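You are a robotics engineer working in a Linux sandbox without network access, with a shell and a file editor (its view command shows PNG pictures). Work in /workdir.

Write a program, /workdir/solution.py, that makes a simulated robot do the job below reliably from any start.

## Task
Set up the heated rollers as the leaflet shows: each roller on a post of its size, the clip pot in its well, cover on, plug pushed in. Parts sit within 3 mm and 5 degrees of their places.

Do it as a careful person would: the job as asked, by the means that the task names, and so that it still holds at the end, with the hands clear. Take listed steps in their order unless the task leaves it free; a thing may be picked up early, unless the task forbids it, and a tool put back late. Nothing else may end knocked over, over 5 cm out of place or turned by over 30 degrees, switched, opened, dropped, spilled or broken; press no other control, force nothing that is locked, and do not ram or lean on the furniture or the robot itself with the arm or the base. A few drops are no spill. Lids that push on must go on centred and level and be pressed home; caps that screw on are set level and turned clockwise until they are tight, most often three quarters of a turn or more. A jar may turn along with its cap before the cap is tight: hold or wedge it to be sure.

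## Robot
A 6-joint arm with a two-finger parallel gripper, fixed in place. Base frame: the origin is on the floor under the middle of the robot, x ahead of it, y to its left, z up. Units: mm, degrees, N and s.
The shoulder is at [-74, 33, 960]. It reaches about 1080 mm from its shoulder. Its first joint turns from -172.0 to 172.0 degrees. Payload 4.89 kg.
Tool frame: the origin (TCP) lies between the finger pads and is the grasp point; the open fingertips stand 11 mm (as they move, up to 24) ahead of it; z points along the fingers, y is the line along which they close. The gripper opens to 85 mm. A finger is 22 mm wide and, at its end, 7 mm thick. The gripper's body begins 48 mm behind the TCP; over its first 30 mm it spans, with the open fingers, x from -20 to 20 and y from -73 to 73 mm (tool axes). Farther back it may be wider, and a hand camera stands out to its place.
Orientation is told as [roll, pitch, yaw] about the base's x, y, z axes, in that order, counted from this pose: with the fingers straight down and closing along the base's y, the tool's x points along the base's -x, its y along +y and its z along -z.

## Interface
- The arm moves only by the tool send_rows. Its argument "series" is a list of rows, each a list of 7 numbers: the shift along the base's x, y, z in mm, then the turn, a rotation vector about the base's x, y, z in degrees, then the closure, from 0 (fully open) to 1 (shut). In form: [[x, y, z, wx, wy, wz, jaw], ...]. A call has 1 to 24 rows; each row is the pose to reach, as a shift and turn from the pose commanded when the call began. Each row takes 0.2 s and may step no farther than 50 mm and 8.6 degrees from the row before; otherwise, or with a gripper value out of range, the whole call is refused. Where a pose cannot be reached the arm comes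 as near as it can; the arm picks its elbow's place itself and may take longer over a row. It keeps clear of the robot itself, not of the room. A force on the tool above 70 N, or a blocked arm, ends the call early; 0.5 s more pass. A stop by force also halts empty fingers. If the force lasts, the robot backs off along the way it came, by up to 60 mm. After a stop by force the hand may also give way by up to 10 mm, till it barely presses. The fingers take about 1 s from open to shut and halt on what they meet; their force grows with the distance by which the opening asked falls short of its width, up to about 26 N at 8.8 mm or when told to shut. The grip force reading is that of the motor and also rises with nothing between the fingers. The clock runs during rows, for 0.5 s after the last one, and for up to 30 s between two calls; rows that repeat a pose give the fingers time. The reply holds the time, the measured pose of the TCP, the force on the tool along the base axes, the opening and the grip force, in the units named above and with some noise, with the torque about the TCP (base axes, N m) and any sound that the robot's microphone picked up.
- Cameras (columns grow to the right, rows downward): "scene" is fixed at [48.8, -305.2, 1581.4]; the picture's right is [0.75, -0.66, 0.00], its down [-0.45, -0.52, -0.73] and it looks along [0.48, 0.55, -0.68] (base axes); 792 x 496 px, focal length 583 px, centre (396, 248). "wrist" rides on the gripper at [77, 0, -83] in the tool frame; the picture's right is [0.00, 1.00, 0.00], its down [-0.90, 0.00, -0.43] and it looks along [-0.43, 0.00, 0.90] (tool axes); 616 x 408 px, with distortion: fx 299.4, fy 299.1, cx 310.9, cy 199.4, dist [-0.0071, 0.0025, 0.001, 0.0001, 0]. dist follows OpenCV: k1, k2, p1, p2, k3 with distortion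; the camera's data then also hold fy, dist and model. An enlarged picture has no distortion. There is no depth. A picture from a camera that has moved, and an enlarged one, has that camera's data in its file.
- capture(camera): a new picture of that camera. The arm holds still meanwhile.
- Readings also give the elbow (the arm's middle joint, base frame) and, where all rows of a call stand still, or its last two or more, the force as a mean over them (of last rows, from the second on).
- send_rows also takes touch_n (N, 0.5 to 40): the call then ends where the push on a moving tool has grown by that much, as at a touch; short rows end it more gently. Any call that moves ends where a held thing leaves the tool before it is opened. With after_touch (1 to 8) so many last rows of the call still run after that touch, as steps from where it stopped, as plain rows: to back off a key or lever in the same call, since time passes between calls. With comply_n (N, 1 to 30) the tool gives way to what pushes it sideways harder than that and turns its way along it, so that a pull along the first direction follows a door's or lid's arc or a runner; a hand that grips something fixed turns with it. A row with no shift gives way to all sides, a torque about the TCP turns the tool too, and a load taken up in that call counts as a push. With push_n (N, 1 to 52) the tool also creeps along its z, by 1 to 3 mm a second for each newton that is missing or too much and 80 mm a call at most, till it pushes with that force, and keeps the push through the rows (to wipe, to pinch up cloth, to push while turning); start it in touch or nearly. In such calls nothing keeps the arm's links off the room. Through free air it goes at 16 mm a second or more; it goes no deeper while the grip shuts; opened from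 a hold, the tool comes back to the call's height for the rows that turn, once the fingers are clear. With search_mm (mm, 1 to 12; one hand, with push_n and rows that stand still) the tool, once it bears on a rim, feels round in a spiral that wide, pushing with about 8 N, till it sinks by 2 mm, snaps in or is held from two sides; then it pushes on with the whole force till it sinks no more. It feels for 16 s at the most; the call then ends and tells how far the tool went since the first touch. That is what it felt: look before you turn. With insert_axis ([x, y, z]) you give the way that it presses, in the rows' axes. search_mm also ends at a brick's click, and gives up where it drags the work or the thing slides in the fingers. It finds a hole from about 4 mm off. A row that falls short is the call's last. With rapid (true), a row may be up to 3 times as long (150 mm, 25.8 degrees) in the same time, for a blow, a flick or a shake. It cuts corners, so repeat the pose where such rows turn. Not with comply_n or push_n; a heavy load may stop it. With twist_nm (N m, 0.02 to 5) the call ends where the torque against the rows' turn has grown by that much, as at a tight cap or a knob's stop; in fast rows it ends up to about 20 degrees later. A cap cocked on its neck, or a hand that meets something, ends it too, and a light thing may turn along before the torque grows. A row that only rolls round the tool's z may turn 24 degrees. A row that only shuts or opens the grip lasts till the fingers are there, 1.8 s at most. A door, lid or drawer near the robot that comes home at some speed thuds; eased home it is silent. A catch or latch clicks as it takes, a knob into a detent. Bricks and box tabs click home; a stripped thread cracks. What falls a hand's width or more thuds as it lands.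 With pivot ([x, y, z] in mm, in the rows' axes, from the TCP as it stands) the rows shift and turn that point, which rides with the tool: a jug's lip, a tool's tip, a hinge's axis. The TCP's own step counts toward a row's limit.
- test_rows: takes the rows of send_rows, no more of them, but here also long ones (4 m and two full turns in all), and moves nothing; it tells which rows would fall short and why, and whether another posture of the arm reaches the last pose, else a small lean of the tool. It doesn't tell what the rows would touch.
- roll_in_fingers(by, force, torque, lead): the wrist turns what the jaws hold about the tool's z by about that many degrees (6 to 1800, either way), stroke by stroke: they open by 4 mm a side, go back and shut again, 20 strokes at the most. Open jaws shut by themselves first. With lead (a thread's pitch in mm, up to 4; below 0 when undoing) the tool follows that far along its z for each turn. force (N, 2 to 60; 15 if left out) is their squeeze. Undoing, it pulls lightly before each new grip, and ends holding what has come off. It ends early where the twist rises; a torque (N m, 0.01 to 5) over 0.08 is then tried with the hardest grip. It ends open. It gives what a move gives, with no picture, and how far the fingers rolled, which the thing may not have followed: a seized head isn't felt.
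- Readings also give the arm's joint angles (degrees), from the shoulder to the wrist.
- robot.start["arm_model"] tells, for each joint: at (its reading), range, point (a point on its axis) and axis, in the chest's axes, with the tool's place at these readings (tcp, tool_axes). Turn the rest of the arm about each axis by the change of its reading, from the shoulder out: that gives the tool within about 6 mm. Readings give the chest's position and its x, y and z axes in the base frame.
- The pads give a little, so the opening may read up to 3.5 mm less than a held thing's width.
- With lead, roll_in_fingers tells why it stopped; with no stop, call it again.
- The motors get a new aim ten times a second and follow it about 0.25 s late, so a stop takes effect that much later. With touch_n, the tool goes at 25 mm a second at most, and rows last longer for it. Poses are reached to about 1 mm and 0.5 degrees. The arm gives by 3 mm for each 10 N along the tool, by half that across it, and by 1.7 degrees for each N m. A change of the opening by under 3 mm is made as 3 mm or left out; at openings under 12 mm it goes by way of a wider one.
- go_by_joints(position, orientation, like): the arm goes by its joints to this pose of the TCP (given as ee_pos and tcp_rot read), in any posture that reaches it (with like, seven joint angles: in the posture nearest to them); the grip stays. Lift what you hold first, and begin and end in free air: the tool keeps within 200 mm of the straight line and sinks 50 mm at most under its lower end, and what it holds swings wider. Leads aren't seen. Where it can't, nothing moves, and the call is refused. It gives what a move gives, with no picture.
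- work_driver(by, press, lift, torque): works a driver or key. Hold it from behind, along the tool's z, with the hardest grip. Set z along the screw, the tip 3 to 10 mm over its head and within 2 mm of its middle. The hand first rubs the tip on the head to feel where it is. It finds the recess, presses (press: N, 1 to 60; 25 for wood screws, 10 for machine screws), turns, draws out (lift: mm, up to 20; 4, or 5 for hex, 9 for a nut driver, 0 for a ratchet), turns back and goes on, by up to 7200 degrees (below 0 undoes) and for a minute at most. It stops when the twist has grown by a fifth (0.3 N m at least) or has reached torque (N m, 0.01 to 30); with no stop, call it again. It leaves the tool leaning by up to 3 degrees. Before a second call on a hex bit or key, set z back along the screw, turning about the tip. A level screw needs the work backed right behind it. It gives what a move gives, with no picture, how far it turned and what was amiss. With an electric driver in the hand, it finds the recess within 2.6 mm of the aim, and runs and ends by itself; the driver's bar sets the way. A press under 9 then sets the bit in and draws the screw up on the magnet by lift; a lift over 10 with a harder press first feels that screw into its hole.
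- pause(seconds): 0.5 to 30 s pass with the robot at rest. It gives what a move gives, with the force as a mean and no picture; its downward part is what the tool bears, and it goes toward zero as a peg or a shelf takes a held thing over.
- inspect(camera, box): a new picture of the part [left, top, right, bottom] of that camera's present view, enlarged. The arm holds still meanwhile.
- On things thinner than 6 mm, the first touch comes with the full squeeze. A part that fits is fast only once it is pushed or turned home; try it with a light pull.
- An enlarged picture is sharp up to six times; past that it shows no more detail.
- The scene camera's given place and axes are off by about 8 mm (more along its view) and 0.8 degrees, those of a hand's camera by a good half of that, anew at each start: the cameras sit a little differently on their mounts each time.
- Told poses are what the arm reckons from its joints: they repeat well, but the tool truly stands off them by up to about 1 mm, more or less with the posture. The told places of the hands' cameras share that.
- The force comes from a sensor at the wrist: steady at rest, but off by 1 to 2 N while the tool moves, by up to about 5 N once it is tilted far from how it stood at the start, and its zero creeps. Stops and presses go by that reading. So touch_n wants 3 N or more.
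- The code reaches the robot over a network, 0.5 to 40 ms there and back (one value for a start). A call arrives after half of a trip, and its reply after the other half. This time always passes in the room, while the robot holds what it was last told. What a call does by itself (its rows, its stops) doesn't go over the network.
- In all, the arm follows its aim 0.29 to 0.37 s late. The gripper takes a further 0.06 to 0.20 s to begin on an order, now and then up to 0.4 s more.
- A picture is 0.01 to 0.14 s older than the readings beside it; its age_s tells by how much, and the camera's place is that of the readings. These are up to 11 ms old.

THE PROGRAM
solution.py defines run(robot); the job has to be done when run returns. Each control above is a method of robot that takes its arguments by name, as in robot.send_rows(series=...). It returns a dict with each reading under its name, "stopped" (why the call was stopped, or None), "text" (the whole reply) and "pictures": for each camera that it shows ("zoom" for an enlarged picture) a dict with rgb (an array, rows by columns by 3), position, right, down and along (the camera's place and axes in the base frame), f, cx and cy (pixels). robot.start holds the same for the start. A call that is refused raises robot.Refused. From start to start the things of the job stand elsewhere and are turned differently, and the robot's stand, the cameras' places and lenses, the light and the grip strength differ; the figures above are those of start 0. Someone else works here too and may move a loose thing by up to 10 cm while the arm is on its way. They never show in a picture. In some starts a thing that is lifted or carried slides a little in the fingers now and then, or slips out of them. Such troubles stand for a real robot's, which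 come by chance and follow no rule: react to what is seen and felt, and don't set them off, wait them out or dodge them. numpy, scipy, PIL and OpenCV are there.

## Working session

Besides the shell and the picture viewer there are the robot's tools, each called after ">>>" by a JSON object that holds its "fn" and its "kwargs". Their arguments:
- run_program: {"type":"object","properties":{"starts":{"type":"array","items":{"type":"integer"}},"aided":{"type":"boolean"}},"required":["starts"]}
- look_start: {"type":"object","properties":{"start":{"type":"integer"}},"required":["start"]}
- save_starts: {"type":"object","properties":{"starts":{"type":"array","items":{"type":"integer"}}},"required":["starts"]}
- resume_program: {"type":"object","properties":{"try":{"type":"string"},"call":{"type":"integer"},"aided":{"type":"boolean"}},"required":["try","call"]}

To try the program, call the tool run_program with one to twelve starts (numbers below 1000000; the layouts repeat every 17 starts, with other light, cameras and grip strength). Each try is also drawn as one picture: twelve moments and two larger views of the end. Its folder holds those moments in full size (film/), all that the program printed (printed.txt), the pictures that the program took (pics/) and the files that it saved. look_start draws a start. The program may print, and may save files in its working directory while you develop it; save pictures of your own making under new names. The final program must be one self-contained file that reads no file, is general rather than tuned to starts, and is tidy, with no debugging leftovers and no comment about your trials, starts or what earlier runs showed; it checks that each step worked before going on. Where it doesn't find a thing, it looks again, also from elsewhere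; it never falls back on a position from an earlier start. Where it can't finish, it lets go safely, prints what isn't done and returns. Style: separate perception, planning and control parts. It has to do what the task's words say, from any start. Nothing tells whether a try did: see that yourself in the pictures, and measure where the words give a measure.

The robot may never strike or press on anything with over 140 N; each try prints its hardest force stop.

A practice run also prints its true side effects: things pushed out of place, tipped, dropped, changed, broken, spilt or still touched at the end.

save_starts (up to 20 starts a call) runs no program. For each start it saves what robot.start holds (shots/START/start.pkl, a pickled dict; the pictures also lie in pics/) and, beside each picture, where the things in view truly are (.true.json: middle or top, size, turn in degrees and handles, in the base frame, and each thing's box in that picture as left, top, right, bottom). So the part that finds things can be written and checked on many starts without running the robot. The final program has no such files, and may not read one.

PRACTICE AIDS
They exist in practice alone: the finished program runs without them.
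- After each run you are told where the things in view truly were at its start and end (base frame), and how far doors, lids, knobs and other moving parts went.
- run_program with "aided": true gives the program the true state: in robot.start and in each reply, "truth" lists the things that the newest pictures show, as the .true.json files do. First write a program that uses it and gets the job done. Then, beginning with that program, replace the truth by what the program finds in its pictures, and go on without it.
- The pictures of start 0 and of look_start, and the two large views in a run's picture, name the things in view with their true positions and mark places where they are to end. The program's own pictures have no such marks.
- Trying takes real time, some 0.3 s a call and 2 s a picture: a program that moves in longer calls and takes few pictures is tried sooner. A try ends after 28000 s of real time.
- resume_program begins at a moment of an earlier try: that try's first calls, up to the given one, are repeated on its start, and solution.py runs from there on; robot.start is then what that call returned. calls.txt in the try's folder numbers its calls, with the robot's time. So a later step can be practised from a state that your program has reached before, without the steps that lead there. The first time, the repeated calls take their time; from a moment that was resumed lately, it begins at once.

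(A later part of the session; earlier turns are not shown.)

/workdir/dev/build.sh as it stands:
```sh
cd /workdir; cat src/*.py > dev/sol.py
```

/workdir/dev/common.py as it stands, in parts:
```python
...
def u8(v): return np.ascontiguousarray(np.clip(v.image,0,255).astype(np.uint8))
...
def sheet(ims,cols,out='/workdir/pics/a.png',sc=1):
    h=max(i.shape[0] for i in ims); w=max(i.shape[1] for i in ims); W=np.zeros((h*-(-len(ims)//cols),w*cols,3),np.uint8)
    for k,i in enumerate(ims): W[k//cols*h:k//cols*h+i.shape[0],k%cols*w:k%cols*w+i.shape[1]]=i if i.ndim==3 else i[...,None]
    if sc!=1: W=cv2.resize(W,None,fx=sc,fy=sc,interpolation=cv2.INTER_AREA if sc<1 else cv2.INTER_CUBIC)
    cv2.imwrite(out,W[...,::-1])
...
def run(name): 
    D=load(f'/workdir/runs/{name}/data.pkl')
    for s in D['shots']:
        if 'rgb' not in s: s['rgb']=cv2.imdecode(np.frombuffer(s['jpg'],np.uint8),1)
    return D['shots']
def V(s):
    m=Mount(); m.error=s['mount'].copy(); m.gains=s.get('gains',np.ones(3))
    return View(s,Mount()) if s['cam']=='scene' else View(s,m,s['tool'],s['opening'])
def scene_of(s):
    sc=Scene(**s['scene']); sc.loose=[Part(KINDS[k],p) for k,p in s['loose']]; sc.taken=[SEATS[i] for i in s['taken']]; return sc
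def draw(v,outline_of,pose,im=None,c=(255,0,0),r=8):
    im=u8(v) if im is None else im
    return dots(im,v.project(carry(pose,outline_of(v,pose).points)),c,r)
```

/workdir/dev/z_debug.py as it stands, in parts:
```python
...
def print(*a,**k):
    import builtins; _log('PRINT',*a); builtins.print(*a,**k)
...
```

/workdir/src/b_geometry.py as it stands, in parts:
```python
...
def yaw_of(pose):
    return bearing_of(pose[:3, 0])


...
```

>>> {"fn": "run_program", "kwargs": {"starts": [238,240,241,243,245,251], "aided": true}}

```text
start 238: the program ran to its end; ended at 1025 s after 533 calls; force stops 0; side effects: none; picture: runs/018_start238/film.png
truly, at the start (base frame, mm): large hair roller middle [594.0, 748.0, 779.0], turned 125.0 degrees; large hair roller middle [632.0, 659.0, 779.0], turned -90.0 degrees; large hair roller middle [500.0, 592.0, 779.0], turned -90.0 degrees; large hair roller middle [583.0, 577.0, 779.0], turned 86.0 degrees; medium hair roller middle [380.0, 695.0, 771.0], turned -53.0 degrees; medium hair roller middle [572.0, 509.0, 779.0], turned 31.0 degrees; medium hair roller middle [645.0, 512.0, 779.0], turned -155.0 degrees; medium hair roller middle [566.0, 659.0, 779.0], turned -90.0 degrees; small hair roller middle [500.0, 659.0, 779.0], turned -90.0 degrees; small hair roller middle [510.0, 497.0, 779.0], turned 36.0 degrees; small hair roller middle [769.0, 667.0, 752.0], turned 89.0 degrees; small hair roller middle [632.0, 592.0, 779.0], turned -90.0 degrees; clip pot middle [708.0, 521.0, 778.0], turned -90.0 degrees; roller cover middle [561.0, -45.0, 791.0], turned 2.0 degrees; heater plug middle [703.0, 90.0, 748.0], turned 90.0 degrees
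truly, at the end (base frame, mm): large hair roller middle [600.0, 423.0, 829.0], turned 94.0 degrees; large hair roller middle [601.0, 368.0, 829.0], turned -110.0 degrees; large hair roller middle [601.0, 312.0, 829.0], turned -120.0 degrees; large hair roller middle [601.0, 255.0, 829.0], turned 65.0 degrees; medium hair roller middle [551.0, 367.0, 829.0], turned -84.0 degrees; medium hair roller middle [552.0, 424.0, 829.0], turned 16.0 degrees; medium hair roller middle [551.0, 255.0, 829.0], turned -141.0 degrees; medium hair roller middle [552.0, 312.0, 829.0], turned -120.0 degrees; small hair roller middle [506.0, 367.0, 829.0], turned -82.0 degrees; small hair roller middle [507.0, 312.0, 829.0], turned 20.0 degrees; small hair roller middle [506.0, 423.0, 829.0], turned 94.0 degrees; small hair roller middle [506.0, 255.0, 829.0], turned -105.0 degrees; clip pot middle [555.0, 202.0, 820.0], turned -121.0 degrees; roller cover middle [377.0, 8.0, 791.0], turned -35.0 degrees; heater plug middle [703.0, 90.0, 748.0], turned 90.0 degrees; roller heater middle [555.0, 310.0, 793.0], turned -90.0 degrees
Looking again: injected drop.
Looking again: a large roller is not where it was seen.
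Looking again: injected drop.
Looking again: injected drop.
Looking again: the fingers met something on their way to the cover.
Looking again: the fingers met something on their way to the cover.
Looking again: the fingers met something on their way to the cover.
Looking again: the fingers met something on their way to the cover.
Looking again: the fingers met something on their way to the cover.
Looking again: the fingers met something on their way to the cover.
Looking again: the fingers met something on their way to the cover.
Looking again: the fingers met something on their way to the cover.
Not done, as too many steps failed: cover, plug.

start 240: the program ran to its end; ended at 598 s after 340 calls; force stops 0; side effects: none; picture: runs/018_start240/film.png
truly, at the start (base frame, mm): large hair roller middle [664.0, 506.0, 779.0], turned -111.0 degrees; large hair roller middle [732.0, 409.0, 779.0], turned -90.0 degrees; large hair roller middle [600.0, 342.0, 779.0], turned -90.0 degrees; large hair roller middle [661.0, 307.0, 779.0], turned -8.0 degrees; medium hair roller middle [483.0, 469.0, 771.0], turned -175.0 degrees; medium hair roller middle [678.0, 228.0, 776.0], turned -163.0 degrees; medium hair roller middle [746.0, 243.0, 779.0], turned -87.0 degrees; medium hair roller middle [666.0, 409.0, 779.0], turned -90.0 degrees; small hair roller middle [600.0, 409.0, 779.0], turned -90.0 degrees; small hair roller middle [600.0, 275.0, 779.0], turned -90.0 degrees; small hair roller middle [696.0, 455.0, 779.0], turned -169.0 degrees; small hair roller middle [727.0, 311.0, 779.0], turned 106.0 degrees; clip pot middle [820.0, 396.0, 778.0], turned -153.0 degrees; roller cover middle [588.0, -299.0, 791.0], turned 92.0 degrees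; heater plug middle [804.0, -160.0, 748.0], turned 90.0 degrees; roller heater middle [655.0, 60.0, 793.0], turned -90.0 degrees
truly, at the end (base frame, mm): large hair roller middle [701.0, 6.0, 829.0], turned -125.0 degrees; large hair roller middle [701.0, 62.0, 829.0], turned -120.0 degrees; large hair roller middle [701.0, 174.0, 829.0], turned -105.0 degrees; large hair roller middle [701.0, 118.0, 829.0], turned -23.0 degrees; medium hair roller middle [652.0, 118.0, 829.0], turned 162.0 degrees; medium hair roller middle [652.0, 173.0, 829.0], turned 173.0 degrees; medium hair roller middle [651.0, 61.0, 829.0], turned -133.0 degrees; medium hair roller middle [652.0, 6.0, 829.0], turned -120.0 degrees; small hair roller middle [607.0, 61.0, 829.0], turned -120.0 degrees; small hair roller middle [607.0, 173.0, 829.0], turned -105.0 degrees; small hair roller middle [607.0, 117.0, 829.0], turned 161.0 degrees; small hair roller middle [607.0, 5.0, 829.0], turned 76.0 degrees; clip pot middle [655.0, -47.0, 820.0], turned 117.0 degrees; roller cover middle [655.0, 60.0, 841.0], turned 90.0 degrees; heater plug middle [685.0, -93.0, 764.0], turned 1.0 degrees; roller heater middle [655.0, 60.0, 793.0], turned -90.0 degrees
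Looking again: injected drop.
Looking again: injected drop.
Looking again: injected drop.
Looking again: injected drop.
Done: rollers and pot seated, cover on, plug in.

start 241: the program ran to its end; ended at 677 s after 380 calls; force stops 0; side effects: none; picture: runs/018_start241/film.png
truly, at the start (base frame, mm): large hair roller middle [701.0, 528.0, 779.0], turned 11.0 degrees; large hair roller middle [632.0, 658.0, 779.0], turned -90.0 degrees; large hair roller middle [500.0, 591.0, 779.0], turned -90.0 degrees; large hair roller middle [566.0, 591.0, 779.0], turned -90.0 degrees; medium hair roller middle [409.0, 733.0, 771.0], turned -130.0 degrees; medium hair roller middle [566.0, 524.0, 779.0], turned -90.0 degrees; medium hair roller middle [647.0, 561.0, 779.0], turned 172.0 degrees; medium hair roller middle [566.0, 658.0, 779.0], turned -90.0 degrees; small hair roller middle [500.0, 658.0, 779.0], turned -90.0 degrees; small hair roller middle [500.0, 524.0, 779.0], turned -90.0 degrees; small hair roller middle [616.0, 752.0, 779.0], turned 3.0 degrees; small hair roller middle [554.0, 473.0, 775.0], turned -89.0 degrees; clip pot middle [705.0, 596.0, 778.0], turned 176.0 degrees; roller cover middle [507.0, -74.0, 791.0], turned 8.0 degrees; heater plug middle [704.0, 90.0, 748.0], turned 90.0 degrees; roller heater middle [555.0, 310.0, 793.0], turned -90.0 degrees
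truly, at the end (base frame, mm): large hair roller middle [602.0, 311.0, 829.0], turned -4.0 degrees; large hair roller middle [601.0, 424.0, 829.0], turned -105.0 degrees; large hair roller middle [601.0, 367.0, 829.0], turned -120.0 degrees; large hair roller middle [601.0, 255.0, 829.0], turned -90.0 degrees; medium hair roller middle [552.0, 367.0, 829.0], turned -160.0 degrees; medium hair roller middle [551.0, 311.0, 829.0], turned -88.0 degrees; medium hair roller middle [552.0, 255.0, 829.0], turned 166.0 degrees; medium hair roller middle [552.0, 423.0, 829.0], turned -73.0 degrees; small hair roller middle [507.0, 255.0, 829.0], turned -121.0 degrees; small hair roller middle [507.0, 311.0, 829.0], turned -105.0 degrees; small hair roller middle [507.0, 367.0, 829.0], turned -26.0 degrees; small hair roller middle [507.0, 423.0, 829.0], turned 73.0 degrees; clip pot middle [556.0, 202.0, 820.0], turned 126.0 degrees; roller cover middle [556.0, 311.0, 841.0], turned 90.0 degrees; heater plug middle [585.0, 156.0, 764.0], turned 0.0 degrees; roller heater middle [555.0, 310.0, 793.0], turned -90.0 degrees
Looking again: injected drop.
Looking again: injected drop.
Looking again: injected drop.
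Looking again: injected drop.
Done: rollers and pot seated, cover on, plug in.

start 243: the program ran to its end; ended at 843 s after 430 calls; force stops 0; side effects: none; picture: runs/018_start243/film.png
truly, at the start (base frame, mm): large hair roller middle [576.0, 571.0, 779.0], turned 141.0 degrees; large hair roller middle [632.0, 508.0, 779.0], turned -90.0 degrees; large hair roller middle [500.0, 441.0, 779.0], turned -90.0 degrees; large hair roller middle [566.0, 441.0, 779.0], turned -90.0 degrees; medium hair roller middle [315.0, 571.0, 771.0], turned 84.0 degrees; medium hair roller middle [566.0, 374.0, 779.0], turned -90.0 degrees; medium hair roller middle [632.0, 374.0, 779.0], turned -90.0 degrees; medium hair roller middle [566.0, 508.0, 779.0], turned -90.0 degrees; small hair roller middle [500.0, 508.0, 779.0], turned -90.0 degrees; small hair roller middle [493.0, 389.0, 779.0], turned -156.0 degrees; small hair roller middle [691.0, 570.0, 779.0], turned -134.0 degrees; small hair roller middle [655.0, 437.0, 779.0], turned 129.0 degrees; clip pot middle [704.0, 491.0, 778.0], turned -93.0 degrees; roller cover middle [627.0, -190.0, 791.0], turned 8.0 degrees; heater plug middle [704.0, -60.0, 748.0], turned 90.0 degrees; roller heater middle [555.0, 160.0, 793.0], turned -90.0 degrees
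truly, at the end (base frame, mm): large hair roller middle [601.0, 217.0, 829.0], turned 111.0 degrees; large hair roller middle [601.0, 161.0, 829.0], turned -120.0 degrees; large hair roller middle [601.0, 273.0, 829.0], turned -90.0 degrees; large hair roller middle [600.0, 105.0, 829.0], turned -89.0 degrees; medium hair roller middle [552.0, 161.0, 829.0], turned 24.0 degrees; medium hair roller middle [552.0, 217.0, 829.0], turned -106.0 degrees; medium hair roller middle [552.0, 105.0, 829.0], turned -90.0 degrees; medium hair roller middle [552.0, 273.0, 829.0], turned -120.0 degrees; small hair roller middle [508.0, 273.0, 829.0], turned -131.0 degrees; small hair roller middle [507.0, 105.0, 829.0], turned 159.0 degrees; small hair roller middle [507.0, 217.0, 829.0], turned 94.0 degrees; small hair roller middle [507.0, 161.0, 829.0], turned 135.0 degrees; clip pot middle [555.0, 51.0, 820.0], turned -93.0 degrees; roller cover middle [555.0, 160.0, 841.0], turned 90.0 degrees; heater plug middle [585.0, 6.0, 764.0], turned 1.0 degrees; roller heater middle [555.0, 160.0, 793.0], turned -90.0 degrees
Looking again: injected drop.
Looking again: injected drop.
Looking again: injected drop.
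Looking again: injected drop.
Done: rollers and pot seated, cover on, plug in.

start 245: the program ran to its end; ended at 787 s after 412 calls; force stops 0; side effects: none; picture: runs/018_start245/film.png
truly, at the start (base frame, mm): large hair roller middle [669.0, -72.0, 779.0], turned -143.0 degrees; large hair roller middle [682.0, -141.0, 779.0], turned -90.0 degrees; large hair roller middle [538.0, -195.0, 779.0], turned 103.0 degrees; large hair roller middle [616.0, -208.0, 779.0], turned -90.0 degrees; medium hair roller middle [467.0, -105.0, 771.0], turned 61.0 degrees; medium hair roller middle [603.0, -322.0, 776.0], turned -85.0 degrees; medium hair roller middle [707.0, -292.0, 779.0], turned -173.0 degrees; medium hair roller middle [600.0, -262.0, 779.0], turned -9.0 degrees; small hair roller middle [610.0, -153.0, 779.0], turned -50.0 degrees; small hair roller middle [530.0, -276.0, 779.0], turned -3.0 degrees; small hair roller middle [749.0, -50.0, 779.0], turned 172.0 degrees; small hair roller middle [559.0, -327.0, 775.0], turned -103.0 degrees; clip pot middle [750.0, -200.0, 778.0], turned 65.0 degrees; roller cover middle [671.0, -838.0, 791.0], turned 178.0 degrees; heater plug middle [754.0, -710.0, 748.0], turned 90.0 degrees; roller board middle [655.0, -175.0, 744.0], turned -90.0 degrees
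truly, at the end (base frame, mm): large hair roller middle [651.0, -377.0, 829.0], turned 18.0 degrees; large hair roller middle [651.0, -544.0, 829.0], turned -105.0 degrees; large hair roller middle [652.0, -433.0, 829.0], turned 145.0 degrees; large hair roller middle [651.0, -488.0, 829.0], turned -132.0 degrees; medium hair roller middle [603.0, -488.0, 829.0], turned 43.0 degrees; medium hair roller middle [602.0, -377.0, 829.0], turned -26.0 degrees; medium hair roller middle [602.0, -433.0, 829.0], turned 172.0 degrees; medium hair roller middle [603.0, -544.0, 829.0], turned -25.0 degrees; small hair roller middle [558.0, -489.0, 829.0], turned -75.0 degrees; small hair roller middle [557.0, -433.0, 829.0], turned -18.0 degrees; small hair roller middle [558.0, -545.0, 829.0], turned 140.0 degrees; small hair roller middle [557.0, -377.0, 829.0], turned -69.0 degrees; clip pot middle [607.0, -598.0, 820.0], turned 16.0 degrees; roller cover middle [605.0, -489.0, 841.0], turned 90.0 degrees; heater plug middle [636.0, -643.0, 764.0], turned 0.0 degrees; roller heater middle [606.0, -490.0, 793.0], turned -90.0 degrees
Looking again: the fingers did not close on the large roller.
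Looking again: injected drop.
Looking again: a move ended early (stopped in row 3: the held thing left the tool; the commanded pose is now the measured one).
Looking again: injected drop.
Looking again: injected drop.
Looking again: injected drop.
Done: rollers and pot seated, cover on, plug in.

start 251: the program ran to its end; ended at 1634 s after 543 calls; force stops 0; side effects: none; picture: runs/018_start251/film.png
truly, at the start (base frame, mm): large hair roller middle [783.0, 690.0, 779.0], turned -49.0 degrees; large hair roller middle [682.0, 608.0, 779.0], turned -90.0 degrees; large hair roller middle [550.0, 542.0, 779.0], turned -90.0 degrees; large hair roller middle [616.0, 541.0, 779.0], turned -90.0 degrees; medium hair roller middle [587.0, 677.0, 779.0], turned 69.0 degrees; medium hair roller middle [632.0, 446.0, 779.0], turned 61.0 degrees; medium hair roller middle [696.0, 451.0, 779.0], turned -155.0 degrees; medium hair roller middle [628.0, 600.0, 779.0], turned 43.0 degrees; small hair roller middle [565.0, 604.0, 779.0], turned 36.0 degrees; small hair roller middle [557.0, 423.0, 775.0], turned 96.0 degrees; small hair roller middle [648.0, 709.0, 779.0], turned 137.0 degrees; small hair roller middle [666.0, 506.0, 779.0], turned 155.0 degrees; clip pot middle [763.0, 531.0, 778.0], turned 6.0 degrees; roller cover middle [541.0, -124.0, 791.0], turned 29.0 degrees; heater plug middle [754.0, 40.0, 748.0], turned 90.0 degrees
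truly, at the end (base frame, mm): large hair roller middle [745.0, 666.0, 779.0], turned -49.0 degrees; large hair roller middle [651.0, 317.0, 829.0], turned -104.0 degrees; large hair roller middle [651.0, 374.0, 829.0], turned -30.0 degrees; large hair roller middle [651.0, 262.0, 829.0], turned -108.0 degrees; medium hair roller middle [598.0, 425.0, 776.0], turned -15.0 degrees; medium hair roller middle [632.0, 446.0, 779.0], turned 61.0 degrees; medium hair roller middle [602.0, 261.0, 829.0], turned -141.0 degrees; medium hair roller middle [601.0, 373.0, 829.0], turned 29.0 degrees; small hair roller middle [557.0, 261.0, 829.0], turned 37.0 degrees; small hair roller middle [557.0, 423.0, 775.0], turned 96.0 degrees; small hair roller middle [556.0, 373.0, 829.0], turned 122.0 degrees; small hair roller middle [557.0, 317.0, 829.0], turned 141.0 degrees; clip pot middle [461.0, 334.0, 770.0], turned -12.0 degrees; roller cover middle [541.0, -124.0, 791.0], turned 29.0 degrees; heater plug middle [754.0, 40.0, 748.0], turned 90.0 degrees; roller heater middle [605.0, 260.0, 793.0], turned -90.0 degrees
Looking again: no large roller can be taken.
Looking again: no large roller can be taken.
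Looking again: no large roller can be taken.
Looking again: a medium roller does not sit in its place.
Looking again: no medium roller can be taken.
Looking again: no medium roller can be taken.
Looking again: no medium roller can be taken.
Looking again: injected drop.
Looking again: no small roller can be taken.
Looking again: no small roller can be taken.
Looking again: no small roller can be taken.
Looking again: the clip pot does not go home.
Looking again: injected drop.
Looking again: the clip pot does not go home.
Looking again: the fingers did not close on the clip pot.
Looking again: the clip pot does not go home.
Looking again: the clip pot does not go home.
Not done, as too many steps failed: 1 x large roller, 2 x medium roller, 1 x small roller, 1 x clip pot, cover, plug.
```

```bash
cd /workdir && grep -v "^ *[0-9.]* #\|send\|took\|release" runs/018_start251/log.txt | head -100 | cut -c1-210; grep "survey:" runs/017_start251/log.txt | head -1
```

```text
  40.0 survey: taken 0 missing [0, 0, 0, 0] mat [-259.1   50.6    0. ] leaf [ 45.3 244.5   0. ] H [604.4 316.8 740. ] -89.94 mount [ 1.5 -0.4  3.5 -0.1  0.3  0.1] gains [100.  101.  106.5]
  40.0       large roller [-225.2  -54.5   39. ] 0 0.63 1574 err[-0.4 -0.1  0. ] ttilt 0
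  40.0       large roller [-224.9   11.9   39. ] 0 0.63 1561 err[0.1 0.8 0. ] ttilt 0
  40.0       large roller [-373.5  178.3   39. ] 0 0.74 803 err[-0.7  0.5  0. ] ttilt 0
  40.0       large roller [-292.3   77.2   39. ] 0 0.63 1489 err[-0.7  1.1  0. ] ttilt 0
  40.0       medium roller [-129.9   27.4   39.8] 1 0.63 1377 err[-0.3  0.7  0.9] ttilt 0
  40.0       medium roller [-134.9   91.4   39. ] 0 0.60 1288 err[-0.3  0.8  0. ] ttilt 0
  40.0       medium roller [-360.5  -17.5   39. ] 0 0.80 1563 err[-0.5  0.3  0. ] ttilt 0
  40.0       medium roller [-283.6   23.4   39. ] 0 0.65 1570 err[-0.5  0.4  0. ] ttilt 0
  40.0       small roller [-106.   -47.5   34.8] 18 0.79 332 err[-0.2 -0.2 -0.1] ttilt 18
  40.0       small roller [-189.4   61.4   39. ] 0 0.65 1445 err[-0.4  0.2  0. ] ttilt 0
  40.0       small roller [-392.5   43.4   39. ] 0 0.83 1474 err[-0.6  0.4  0. ] ttilt 0
  40.0       small roller [-287.7  -39.7   39. ] 0 0.67 1605 err[-0.6  0.4  0. ] ttilt 0
  40.0       clip pot [-214.6  159.1   38. ] 0 0.66 609 err[0.2 0.6 0. ] ttilt 0
  60.4 examined small roller [-106.2  -47.7   35.7] axis [0.3 0.  1. ] 17 0.81 433 moved [-0.2  0.2  0.9] err[-0.4 -0.1  0.7] ttilt 18
  74.0    sighted [-0.3 -0.5  0. ] 0.64 err[-0.2  0.3  0. ] ttilt 0
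  74.0 TAKE large roller [-224.5   11.6   39. ] home [55.2 46.3 89. ] slant 0 tilt 0 cost 0.4
  84.1    fit held [ 0.  -0.1  0.1] [ 0.   0.1 -0. ] share 0.63
  84.1    fit track_heater [ 0.5 -0.1  0. ] [0.  0.  0.1] share 0.73
  90.9    fit confirm_part [ 0.3  0.5 -0.2] [ 0.2  0.1 -0. ] share 0.66
 103.4    sighted [-0.6 -0.7  0. ] 0.69 err[-0.4 -1.   0. ] ttilt 0
 103.4 TAKE large roller [-291.5   78.3   39. ] home [-0.8 46.3 89. ] slant 0 tilt 0 cost 0.5
 113.8    fit held [-0.  -0.  -0.1] [-0.   0.3  0. ] share 0.66
 113.8    fit track_heater [0.1 0.3 0. ] [ 0.  0. -0.] share 0.42
 120.4    fit confirm_part [ 0.1  0.3 -0.1] [ 0.3 -0.1  0. ] share 0.64
 132.7    sighted [ 0.1 -0.6  0. ] 0.66 err[-0.2 -0.7  0. ] ttilt 0
 132.7 TAKE large roller [-225.2  -54.2   39. ] home [-56.8  46.3  89. ] slant 0 tilt 0 cost 1.0
 144.1    fit held [ 0.  -0.1  0.1] [-0.  -0.3 -0. ] share 0.81
 144.1    fit track_heater [-0.2 -0.2  0. ] [ 0.   0.  -0.1] share 0.59
 150.9    fit confirm_part [-0.3  0.2  0.2] [ 0.3  0.3 -0. ] share 0.72
 163.8    sighted [ 1.  -0.1  0. ] 0.85 err[0.4 0.4 0. ] ttilt 0
 163.8 TAKE large roller [-373.6  179.6   39. ] aside [-349.2  140.9   39. ] slant 30 tilt 30 cost 3.4
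 190.4    sighted [0.2 0.5 0. ] 0.90 err[-0.1  0.4  0. ] ttilt 0
 190.4 TAKE large roller [-349.7  141.1   39. ] aside [-349.3  110.9   39. ] slant 15 tilt 15 cost 1.5
 217.8    sighted [0.2 0.2 0. ] 0.87 err[-0.1  0.1  0. ] ttilt 0
 217.8 TAKE large roller [-349.5  111.    39. ] aside [-349.2  140.9   39. ] slant 15 tilt 15 cost 1.5
 252.1    sighted [-0.   1.5  0. ] 0.78 err[-0.3  0.2  0. ] ttilt 0
 252.1 TAKE small roller [-189.7   61.6   39. ] aside [-199.4   20.6   39. ] slant 0 tilt 0 cost 0.0
 289.5    sighted [0.9 0.4 0. ] 0.80 err[-0.4  0.3  0. ] ttilt 0
 289.5 TAKE small roller [-199.8   21.5   39. ] aside [-199.4   50.6   39. ] slant 0 tilt 0 cost 0.0
 323.4    sighted [-0.6  0.8  0. ] 0.78 err[0.2 0.8 0. ] ttilt 0
 323.4 TAKE small roller [-200.2   50.    39. ] aside [-199.4   20.6   39. ] slant 0 tilt 0 cost 0.0
 358.4    sighted [-0.4  0.2  0. ] 0.77 err[-0.2  0.4  0. ] ttilt 0
 358.4 TAKE medium roller [-134.7   91.5   39. ] aside [-229.3   80.7   39. ] slant 0 tilt 0 cost 4.6
 376.1 PRINT Looking again: no large roller can be taken.
 395.0    fit track_heater [-0.5 -0.1  0. ] [ 0.  0. -0.] share 0.53
 404.5 survey: taken 3 missing [0, 0, 0, 0] mat [-258.9   50.7    0. ] leaf [ 45.5 244.6   0. ] H [604.4 316.9 740. ] -89.93 mount [ 1.5 -0.4  3.5 -0.1  0.3  0.1] gains [100.  101.  106.5]
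 404.5       medium roller [-129.6   27.    39.8] 1 1.00 1377 err[-0.8  0.6  0.9] ttilt 0
 404.5       medium roller [-360.4  -17.4   39. ] 0 0.80 1563 err[-0.5  0.3  0. ] ttilt 0
 404.5       medium roller [-284.3   23.6   39. ] 0 0.85 1570 err[-0.4  1.3  0. ] ttilt 0
 404.5       small roller [-392.9   43.5   39. ] 0 0.90 1474 err[-0.6  0.9  0. ] ttilt 0
 404.5       small roller [-288.2  -39.6   39. ] 0 0.83 1605 err[-0.6  1.1  0. ] ttilt 0
 404.5       clip pot [-214.8  159.5   38. ] 0 0.75 609 err[0.5 0.9 0. ] ttilt 0
 404.5       small roller [-106.   -47.6   35.7] 17 0.81 433 err[-0.4 -0.1  0.7] ttilt 18
 404.5       large roller [-348.8  140.8   39. ] 0 1.00  err[-0.3 -0.1  0. ] ttilt 0
 404.5       small roller [-199.5   19.6   39. ] 0 0.68  err[-0.3  0.4  0. ] ttilt 0
 404.5       medium roller [-228.9   80.7   39. ] 0 1.00  err[-0.3 -0.1  0. ] ttilt 0
 404.5 PRINT Looking again: no large roller can be taken.
 422.7    fit track_heater [ 0.  -0.3  0. ] [ 0.   0.  -0.1] share 0.48
 432.5 survey: taken 3 missing [0, 0, 0, 0] mat [-259.    50.5    0. ] leaf [ 45.  244.9   0. ] H [604.1 316.9 740. ] -90.03 mount [ 1.5 -0.4  3.5 -0.1  0.3  0.1] gains [100.  101.  106.5]
 432.5       medium roller [-129.7   27.1   39.8] 1 1.00 1377 err[-0.8  0.6  0.9] ttilt 0
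 432.5       medium roller [-360.4  -17.8   39. ] 0 0.80 1563 err[-0.5  0.3  0. ] ttilt 0
 432.5       medium roller [-284.4   23.4   39. ] 0 0.85 1570 err[-0.4  1.3  0. ] ttilt 0
 432.5       small roller [-393.   43.   39.] 0 0.90 1474 err[-0.6  0.9  0. ] ttilt 0
 432.5       small roller [-288.1  -39.9   39. ] 0 0.83 1605 err[-0.6  1.1  0. ] ttilt 0
 432.5       clip pot [-215.1  159.3   38. ] 0 0.75 609 err[0.5 0.9 0. ] ttilt 0
 432.5       small roller [-106.   -47.6   35.7] 17 0.81 433 err[-0.4 -0.1  0.7] ttilt 18
 432.5       large roller [-349.1  140.4   39. ] 0 1.00  err[-0.3 -0.1  0. ] ttilt 0
 432.5       small roller [-199.5   19.5   39. ] 0 0.68  err[-0.3  0.4  0. ] ttilt 0
 432.5       medium roller [-229.1   80.5   39. ] 0 1.00  err[-0.3 -0.1  0. ] ttilt 0
 432.5 PRINT Looking again: no large roller can be taken.
 451.1    fit track_heater [0.1 0.2 0. ] [ 0.   0.  -0.1] share 0.50
 460.7 survey: taken 3 missing [0, 0, 0, 0] mat [-259.3   49.9    0. ] leaf [ 44.5 244.8   0. ] H [604.3 316.8 740. ] -90.13 mount [ 1.5 -0.4  3.5 -0.1  0.3  0.1] gains [100.  101.  106.5]
 460.7       medium roller [-129.9   26.7   39.8] 1 1.00 1377 err[-0.8  0.6  0.9] ttilt 0
 460.7       medium roller [-360.5  -18.6   39. ] 0 0.80 1563 err[-0.5  0.3  0. ] ttilt 0
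 460.7       medium roller [-284.5   22.7   39. ] 0 0.85 1570 err[-0.4  1.3  0. ] ttilt 0
 460.7       small roller [-393.2   42.2   39. ] 0 0.90 1474 err[-0.6  0.9  0. ] ttilt 0
 460.7       small roller [-288.2  -40.5   39. ] 0 0.83 1605 err[-0.6  1.1  0. ] ttilt 0
 460.7       clip pot [-215.5  158.8   38. ] 0 0.75 609 err[0.5 0.9 0. ] ttilt 0
 460.7       small roller [-106.   -47.9   35.7] 17 0.81 433 err[-0.4 -0.1  0.7] ttilt 18
 460.7       large roller [-349.5  139.7   39. ] 0 1.00  err[-0.3 -0.1  0. ] ttilt 0
 460.7       small roller [-199.7   18.9   39. ] 0 0.68  err[-0.3  0.4  0. ] ttilt 0
 460.7       medium roller [-229.3   79.9   39. ] 0 1.00  err[-0.3 -0.1  0. ] ttilt 0
 474.9    sighted [0.5 0.7 0. ] 0.72 err[0.2 0.7 0. ] ttilt 0
 474.9 TAKE medium roller [-230.1   80.4   39. ] home [55.2 -2.7 89. ] slant 0 tilt 0 cost 0.4
 485.2    fit held [-0.  -0.1 -0.3] [-0.1  0.1  0. ] share 0.89
 485.2    fit track_heater [ 0.  -0.3  0. ] [0.  0.  0.1] share 0.44
 491.8    fit confirm_part [-0.   0.4  0.5] [ 0.2  0.3 -0. ] share 0.62
 504.4    sighted [ 0.5 -0.3  0. ] 0.83 err[-0.   0.3  0. ] ttilt 0
 504.4 TAKE medium roller [-283.5   23.7   39. ] home [-56.8  -2.7  89. ] slant 0 tilt 0 cost 0.4
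 514.7    fit held [0.2 0.2 3.1] [-0.  -0.3 -0. ] share 0.91
 514.7    fit track_heater [0.4 0.  0. ] [ 0.   0.  -0.1] share 0.46
 515.9    fit held [-0.  -0.1 -0.3] [-0.1  0.  -0. ] share 0.85
 515.9    fit track_heater [-0.1  0.1  0. ] [0. 0. 0.] share 0.47
 523.0    fit confirm_part [-0.7  0.1  0.8] [0.  0.5 0. ] share 0.67
 536.0    sighted [ 0.3 -0.5  0. ] 0.90 err[-0.1  0.3  0. ] ttilt 0
 536.0 TAKE medium roller [-360.8  -17.8   39. ] home [-112.8   -2.7   89. ] slant 0 tilt 0 cost 0.9
 545.3    fit held [ 0.  -0.1  0.8] [-0.   0.2  0. ] share 0.88
 545.3    fit track_heater [-0.4  0.1  0. ] [0.  0.  0.2] share 0.53
 552.1    fit confirm_part [ 0.3 -0.5  0.3] [ 0.6  0.1 -0. ] share 0.04
  52.0 survey: taken 0 missing [0, 0, 0, 0] mat [-315.1   50.4    0. ] leaf [-10.4 244.7   0. ] H [604.3 260.8 739.9] -89.97 mount [ 1.8 -0.5  3.5 -0.1  0.3  0.1] gains [100.  101.2 105.8]
```

```bash
cd /workdir && sed -n 26,140p src/c2_heater.py; head -12 runs/017_start251/log.txt | cut -c1-100; head -9 runs/018_start251/log.txt | cut -c1-100; cd dev; cat > t27.py <<'E'
from common import *
ims=[]
S=run('018_start251'); sc=scene_of(S[8])
for s in S[:6]:
    v=V(s); im=u8(v)
    if s['cam']=='wrist': im=draw(v,heater_outline,sc.heater,r=8)
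    ims.append(cv2.resize(im,(616,408)))
    print(s['tag'],None if s['scene']['heater'] is None else (s['scene']['heater'][:3,3],yaw_of(s['scene']['heater'])))
sheet(ims,3,sc=0.8)
E
python3 t27.py
```

```text
def fit_heater(view, heater, taken, covered, leeway=(3, 3, 0, 0, 0, 1.5), reaches=(9, 4, 2, 1.5)):
    """Fits the heater with parts in the taken seats. Under the cover its deck is left out."""
    hidden = view.covered_by([Part(s.kind, heater @ frame(s.place)).solid for s in taken], 3.0)
    pieces = [Outline.circle(seat.place + Z * seat.kind.length / 2, seat.kind.radius - RING_WIDTH,
                             BRIGHTER, 12) for seat in taken if seat.kind is not POT]
    if unit(carry(inverse(heater), view.eye) - INLET)[0] > 0.3:
        pieces.append(inlet_outline())

    def outline_of(view, pose):
        bare = heater_outline(view, pose)
        shown = view.sample(hidden, view.project(carry(pose, bare.points))) == 0
        return Outline.join([bare.only(shown & (not covered)), *pieces])

    return fit_outline([view], outline_of, heater, leeway, reaches)


def finger_outline(view, pose):
    """The pads of the fully open fingers, in the tool's frame."""
    lines = []
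    for side in (1, -1):
        lines += [Outline.line((-8, 43.1 * side, 10.9), (4, 43.1 * side, 10.9), Z, BRIGHTER, 12),
                  Outline.line((-12, 43.1 * side, 6), (-12, 43.1 * side, -14), -X, BRIGHTER, 8),
                  Outline.line((11, 44.1 * side, 8), (11, 44.1 * side, -23), -side * Y,
                               -BRIGHTER, 8),
                  Outline.line((11, 49.2 * side, 1), (11, 49.2 * side, -23), side * Y,
                               -BRIGHTER, 8)]
    return Outline.join(lines)


def search_heater(view, centre, half, yaws, step, count=1):
    """Likely poses of the heater: a dark deck with bright posts on it."""
    plan, light = Plan(centre, half, step), lightness(view)
    edge = plan.slopes(view, light, centre[2] + DECK_EDGE_HEIGHT, 0.4)
    tops = plan.draw(view, light, centre[2] + POST_HEIGHT - 4)[0]
    tops = cv2.GaussianBlur(tops, (0, 0), 3 / step) - cv2.GaussianBlur(tops, (0, 0), 14 / step)
    tops = np.tanh(tops / 0.2)[..., None]
    deck = deck_outline(20.0)
    posts = np.array([place for place, _ in post_tops()])

    def score_at(pose):
        return (0.65 * plan.along_outline(edge, deck.moved(pose))
                + 0.35 * plan.gather(tops, carry(pose, posts), np.ones((len(posts), 1))))

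    return plan.best(score_at, yaws, centre[2], count)


def find_heater(view, centre, half, yaws, taken=(), covered=False, rise=0.0):
    """The heater about this place in a close view, or None; it may stand higher by the rise."""
    fits = [fit_heater(view, pose, taken, covered, (10, 10, rise, 0, 0, 5), (5, 3, 2))
            for pose, _ in search_heater(view, centre, half, yaws, 4.0, 3)]
    pose, share = max(fits, key=lambda fit: fit[1])
    return pose if share > 0.45 else None


def balance_colours(views, heater):
    """Sets the camera's gains so that the heater's deck comes out in its own grey."""
    mount = views[0].mount
    points = carry(heater, lattice(span(120, 8), (-66, -25, 20, 66), (DECK_HEIGHT,)))
    colours = np.concatenate([view.sample(view.image, view.project(points))[view.sees(points)]
                              for view in views]) + 1
    gains = np.clip(mount.gains * DECK_GREY / np.median(colours / colours[:, 1:2], 0), 0.85, 1.15)
    mount.gains = gains / gains.min()


def fingers_in_camera(views):
    """Where the TCP lies in the camera's own frame, told by the open fingers; or None."""
    found = []
    for view in views:
        bare = view.unmasked()
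        pose, share = fit_outline([bare], finger_outline, view.tool, (4, 4, 6, 0.4, 0.4, 0.4),
                                  (9, 6, 3, 2, 1.5))
        if share > 0.6:
            found.append(carry(inverse(view.pose), pose[:3, 3]))
    return np.median(found, 0) if found else None


def calibrate(views, guesses):
    """Finds the heater's pose and the hand camera's mount together, from several sides.

    The guesses are the heater's poses as each view alone shows it. The views leave open how
    far along the tool the camera sits; the fingers tell that.
    """
    mount, first = views[0].mount, views[0]
    leeway = np.array([50, 50, 50, 20, 6, 6, 6, 1, 1, 1])
    start, step = guesses[0], np.concatenate([np.zeros(4), mount.error])
    tcp = None

    def apply(values):
        mount.error = values[4:]
        return nudged(start, (*values[:3], 0, 0, values[3]))

    def errors(change):
        pose = apply(step + change)
        known = (step + change) / leeway
        if tcp is not None:
            known[2] = 30 * carry(inverse(first.tool) @ first.pose, tcp)[2]
        return np.concatenate([*(e.errors(pose) for e in edges), known])

    for stage, reach in enumerate((2.0, 3.0, 2.0, 2.0, 1.5)):
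        if stage == 3:
            tcp = fingers_in_camera(views)
        edges = [find_edges(view, heater_outline(view, guess), guess, reach)
                 for view, guess in zip(views, guesses)]
        for spread in (5.0, 1.0, 0.3):
            step = step + solve_robustly(errors, len(step), spread)
        guesses = [apply(step)] * len(views)
    hits = sum((np.abs(e.errors(guesses[0])) < 0.8).sum() for e in edges)
    return guesses[0], hits / max(sum(e.sought for e in edges), 1)
   0.0 #0 heater_guesses
   3.0 #1 locate_heater
   6.2 #2 locate_heater
  12.2 #3 locate_heater
  15.7 #4 locate_heater
  18.9 #5 locate_heater
  24.9 #6 locate_heater
  28.4 #7 locate_heater
  31.5 #8 locate_heater
  37.6 #9 locate_heater
  41.4 #10 first_look
  44.9 #11 first_look
   0.0 #0 heater_guesses
   3.1 #1 locate_heater
   6.3 #2 locate_heater
  12.3 #3 locate_heater
  15.8 #4 locate_heater
  19.0 #5 locate_heater
  25.1 #6 locate_heater
  29.0 #7 first_look
  32.5 #8 first_look
heater_guesses None
locate_heater (array([623.9, 270. , 740. ]), -91.99999999999999)
locate_heater (array([602.28, 257.25, 744.45]), -89.91871289071665)
locate_heater (array([602.28, 257.25, 744.45]), -89.91871289071665)
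locate_heater (array([623.9, 330. , 740. ]), -92.00000000000001)
locate_heater (array([640.24, 289.36, 740.65]), -88.49784510428768)
```

View /workdir/pics/a.png

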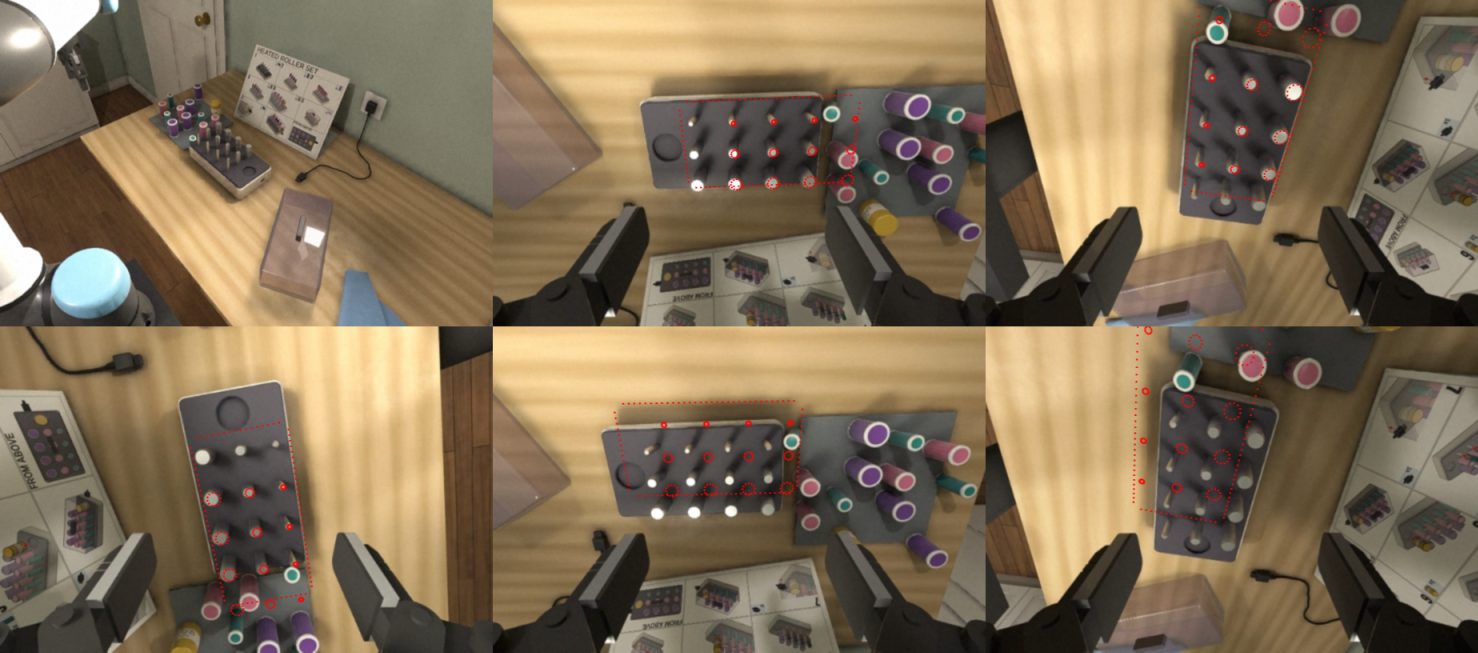

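```bash
cd /workdir && ls && ls dev && wc -l src/*.py
```

```text
dev
pics
runs
sheet.py
shots
solution.py
src
start0
truth_all.txt
build.sh
cal.pkl
cal0.pkl
col.pkl
common.py
dig.py
e1.py
e2.py
e3.py
e30.py
e31.py
e32.py
e33.py
e34.py
ed.py
m1.py
m2.py
m3.py
mkdev.sh
mkfault.sh
mkres.py
p0.npy
p1.py
p2.py
p3.py
p4.py
p5.py
scenes.pkl
scenes.py
sh.py
show.py
sol.py
t1.py
t10.py
t11.py
t12.py
t2.py
t20.py
t21.py
t22.py
t23.py
t24.py
t25.py
t26.py
t27.py
t3.py
t4.py
t5.py
t6.py
t7.py
t8.py
t9.py
t_cal.py
t_cam.py
t_col.py
t_cord.py
t_crop.py
t_fin.py
t_fin2.py
t_fin3.py
t_geo.py
t_geo2.py
t_geo3.py
t_ik.py
t_lay.py
t_leaf.py
t_m.py
t_p2.py
t_parts.py
t_plan.py
t_res.py
t_scene.py
t_things.py
t_v.py
vlib.py
x1.py
x2.py
xlib.py
z_debug.py
z_fault.py
    99 src/a_head.py
   228 src/b_geometry.py
   383 src/c1_view.py
   133 src/c2_heater.py
   272 src/c3_parts.py
   125 src/c4_things.py
    94 src/d_arm.py
   126 src/e1_scene.py
   137 src/e2_grips.py
   263 src/e3_planner.py
   130 src/f_control.py
   294 src/g_scout.py
   276 src/h_job.py
  2560 total
```

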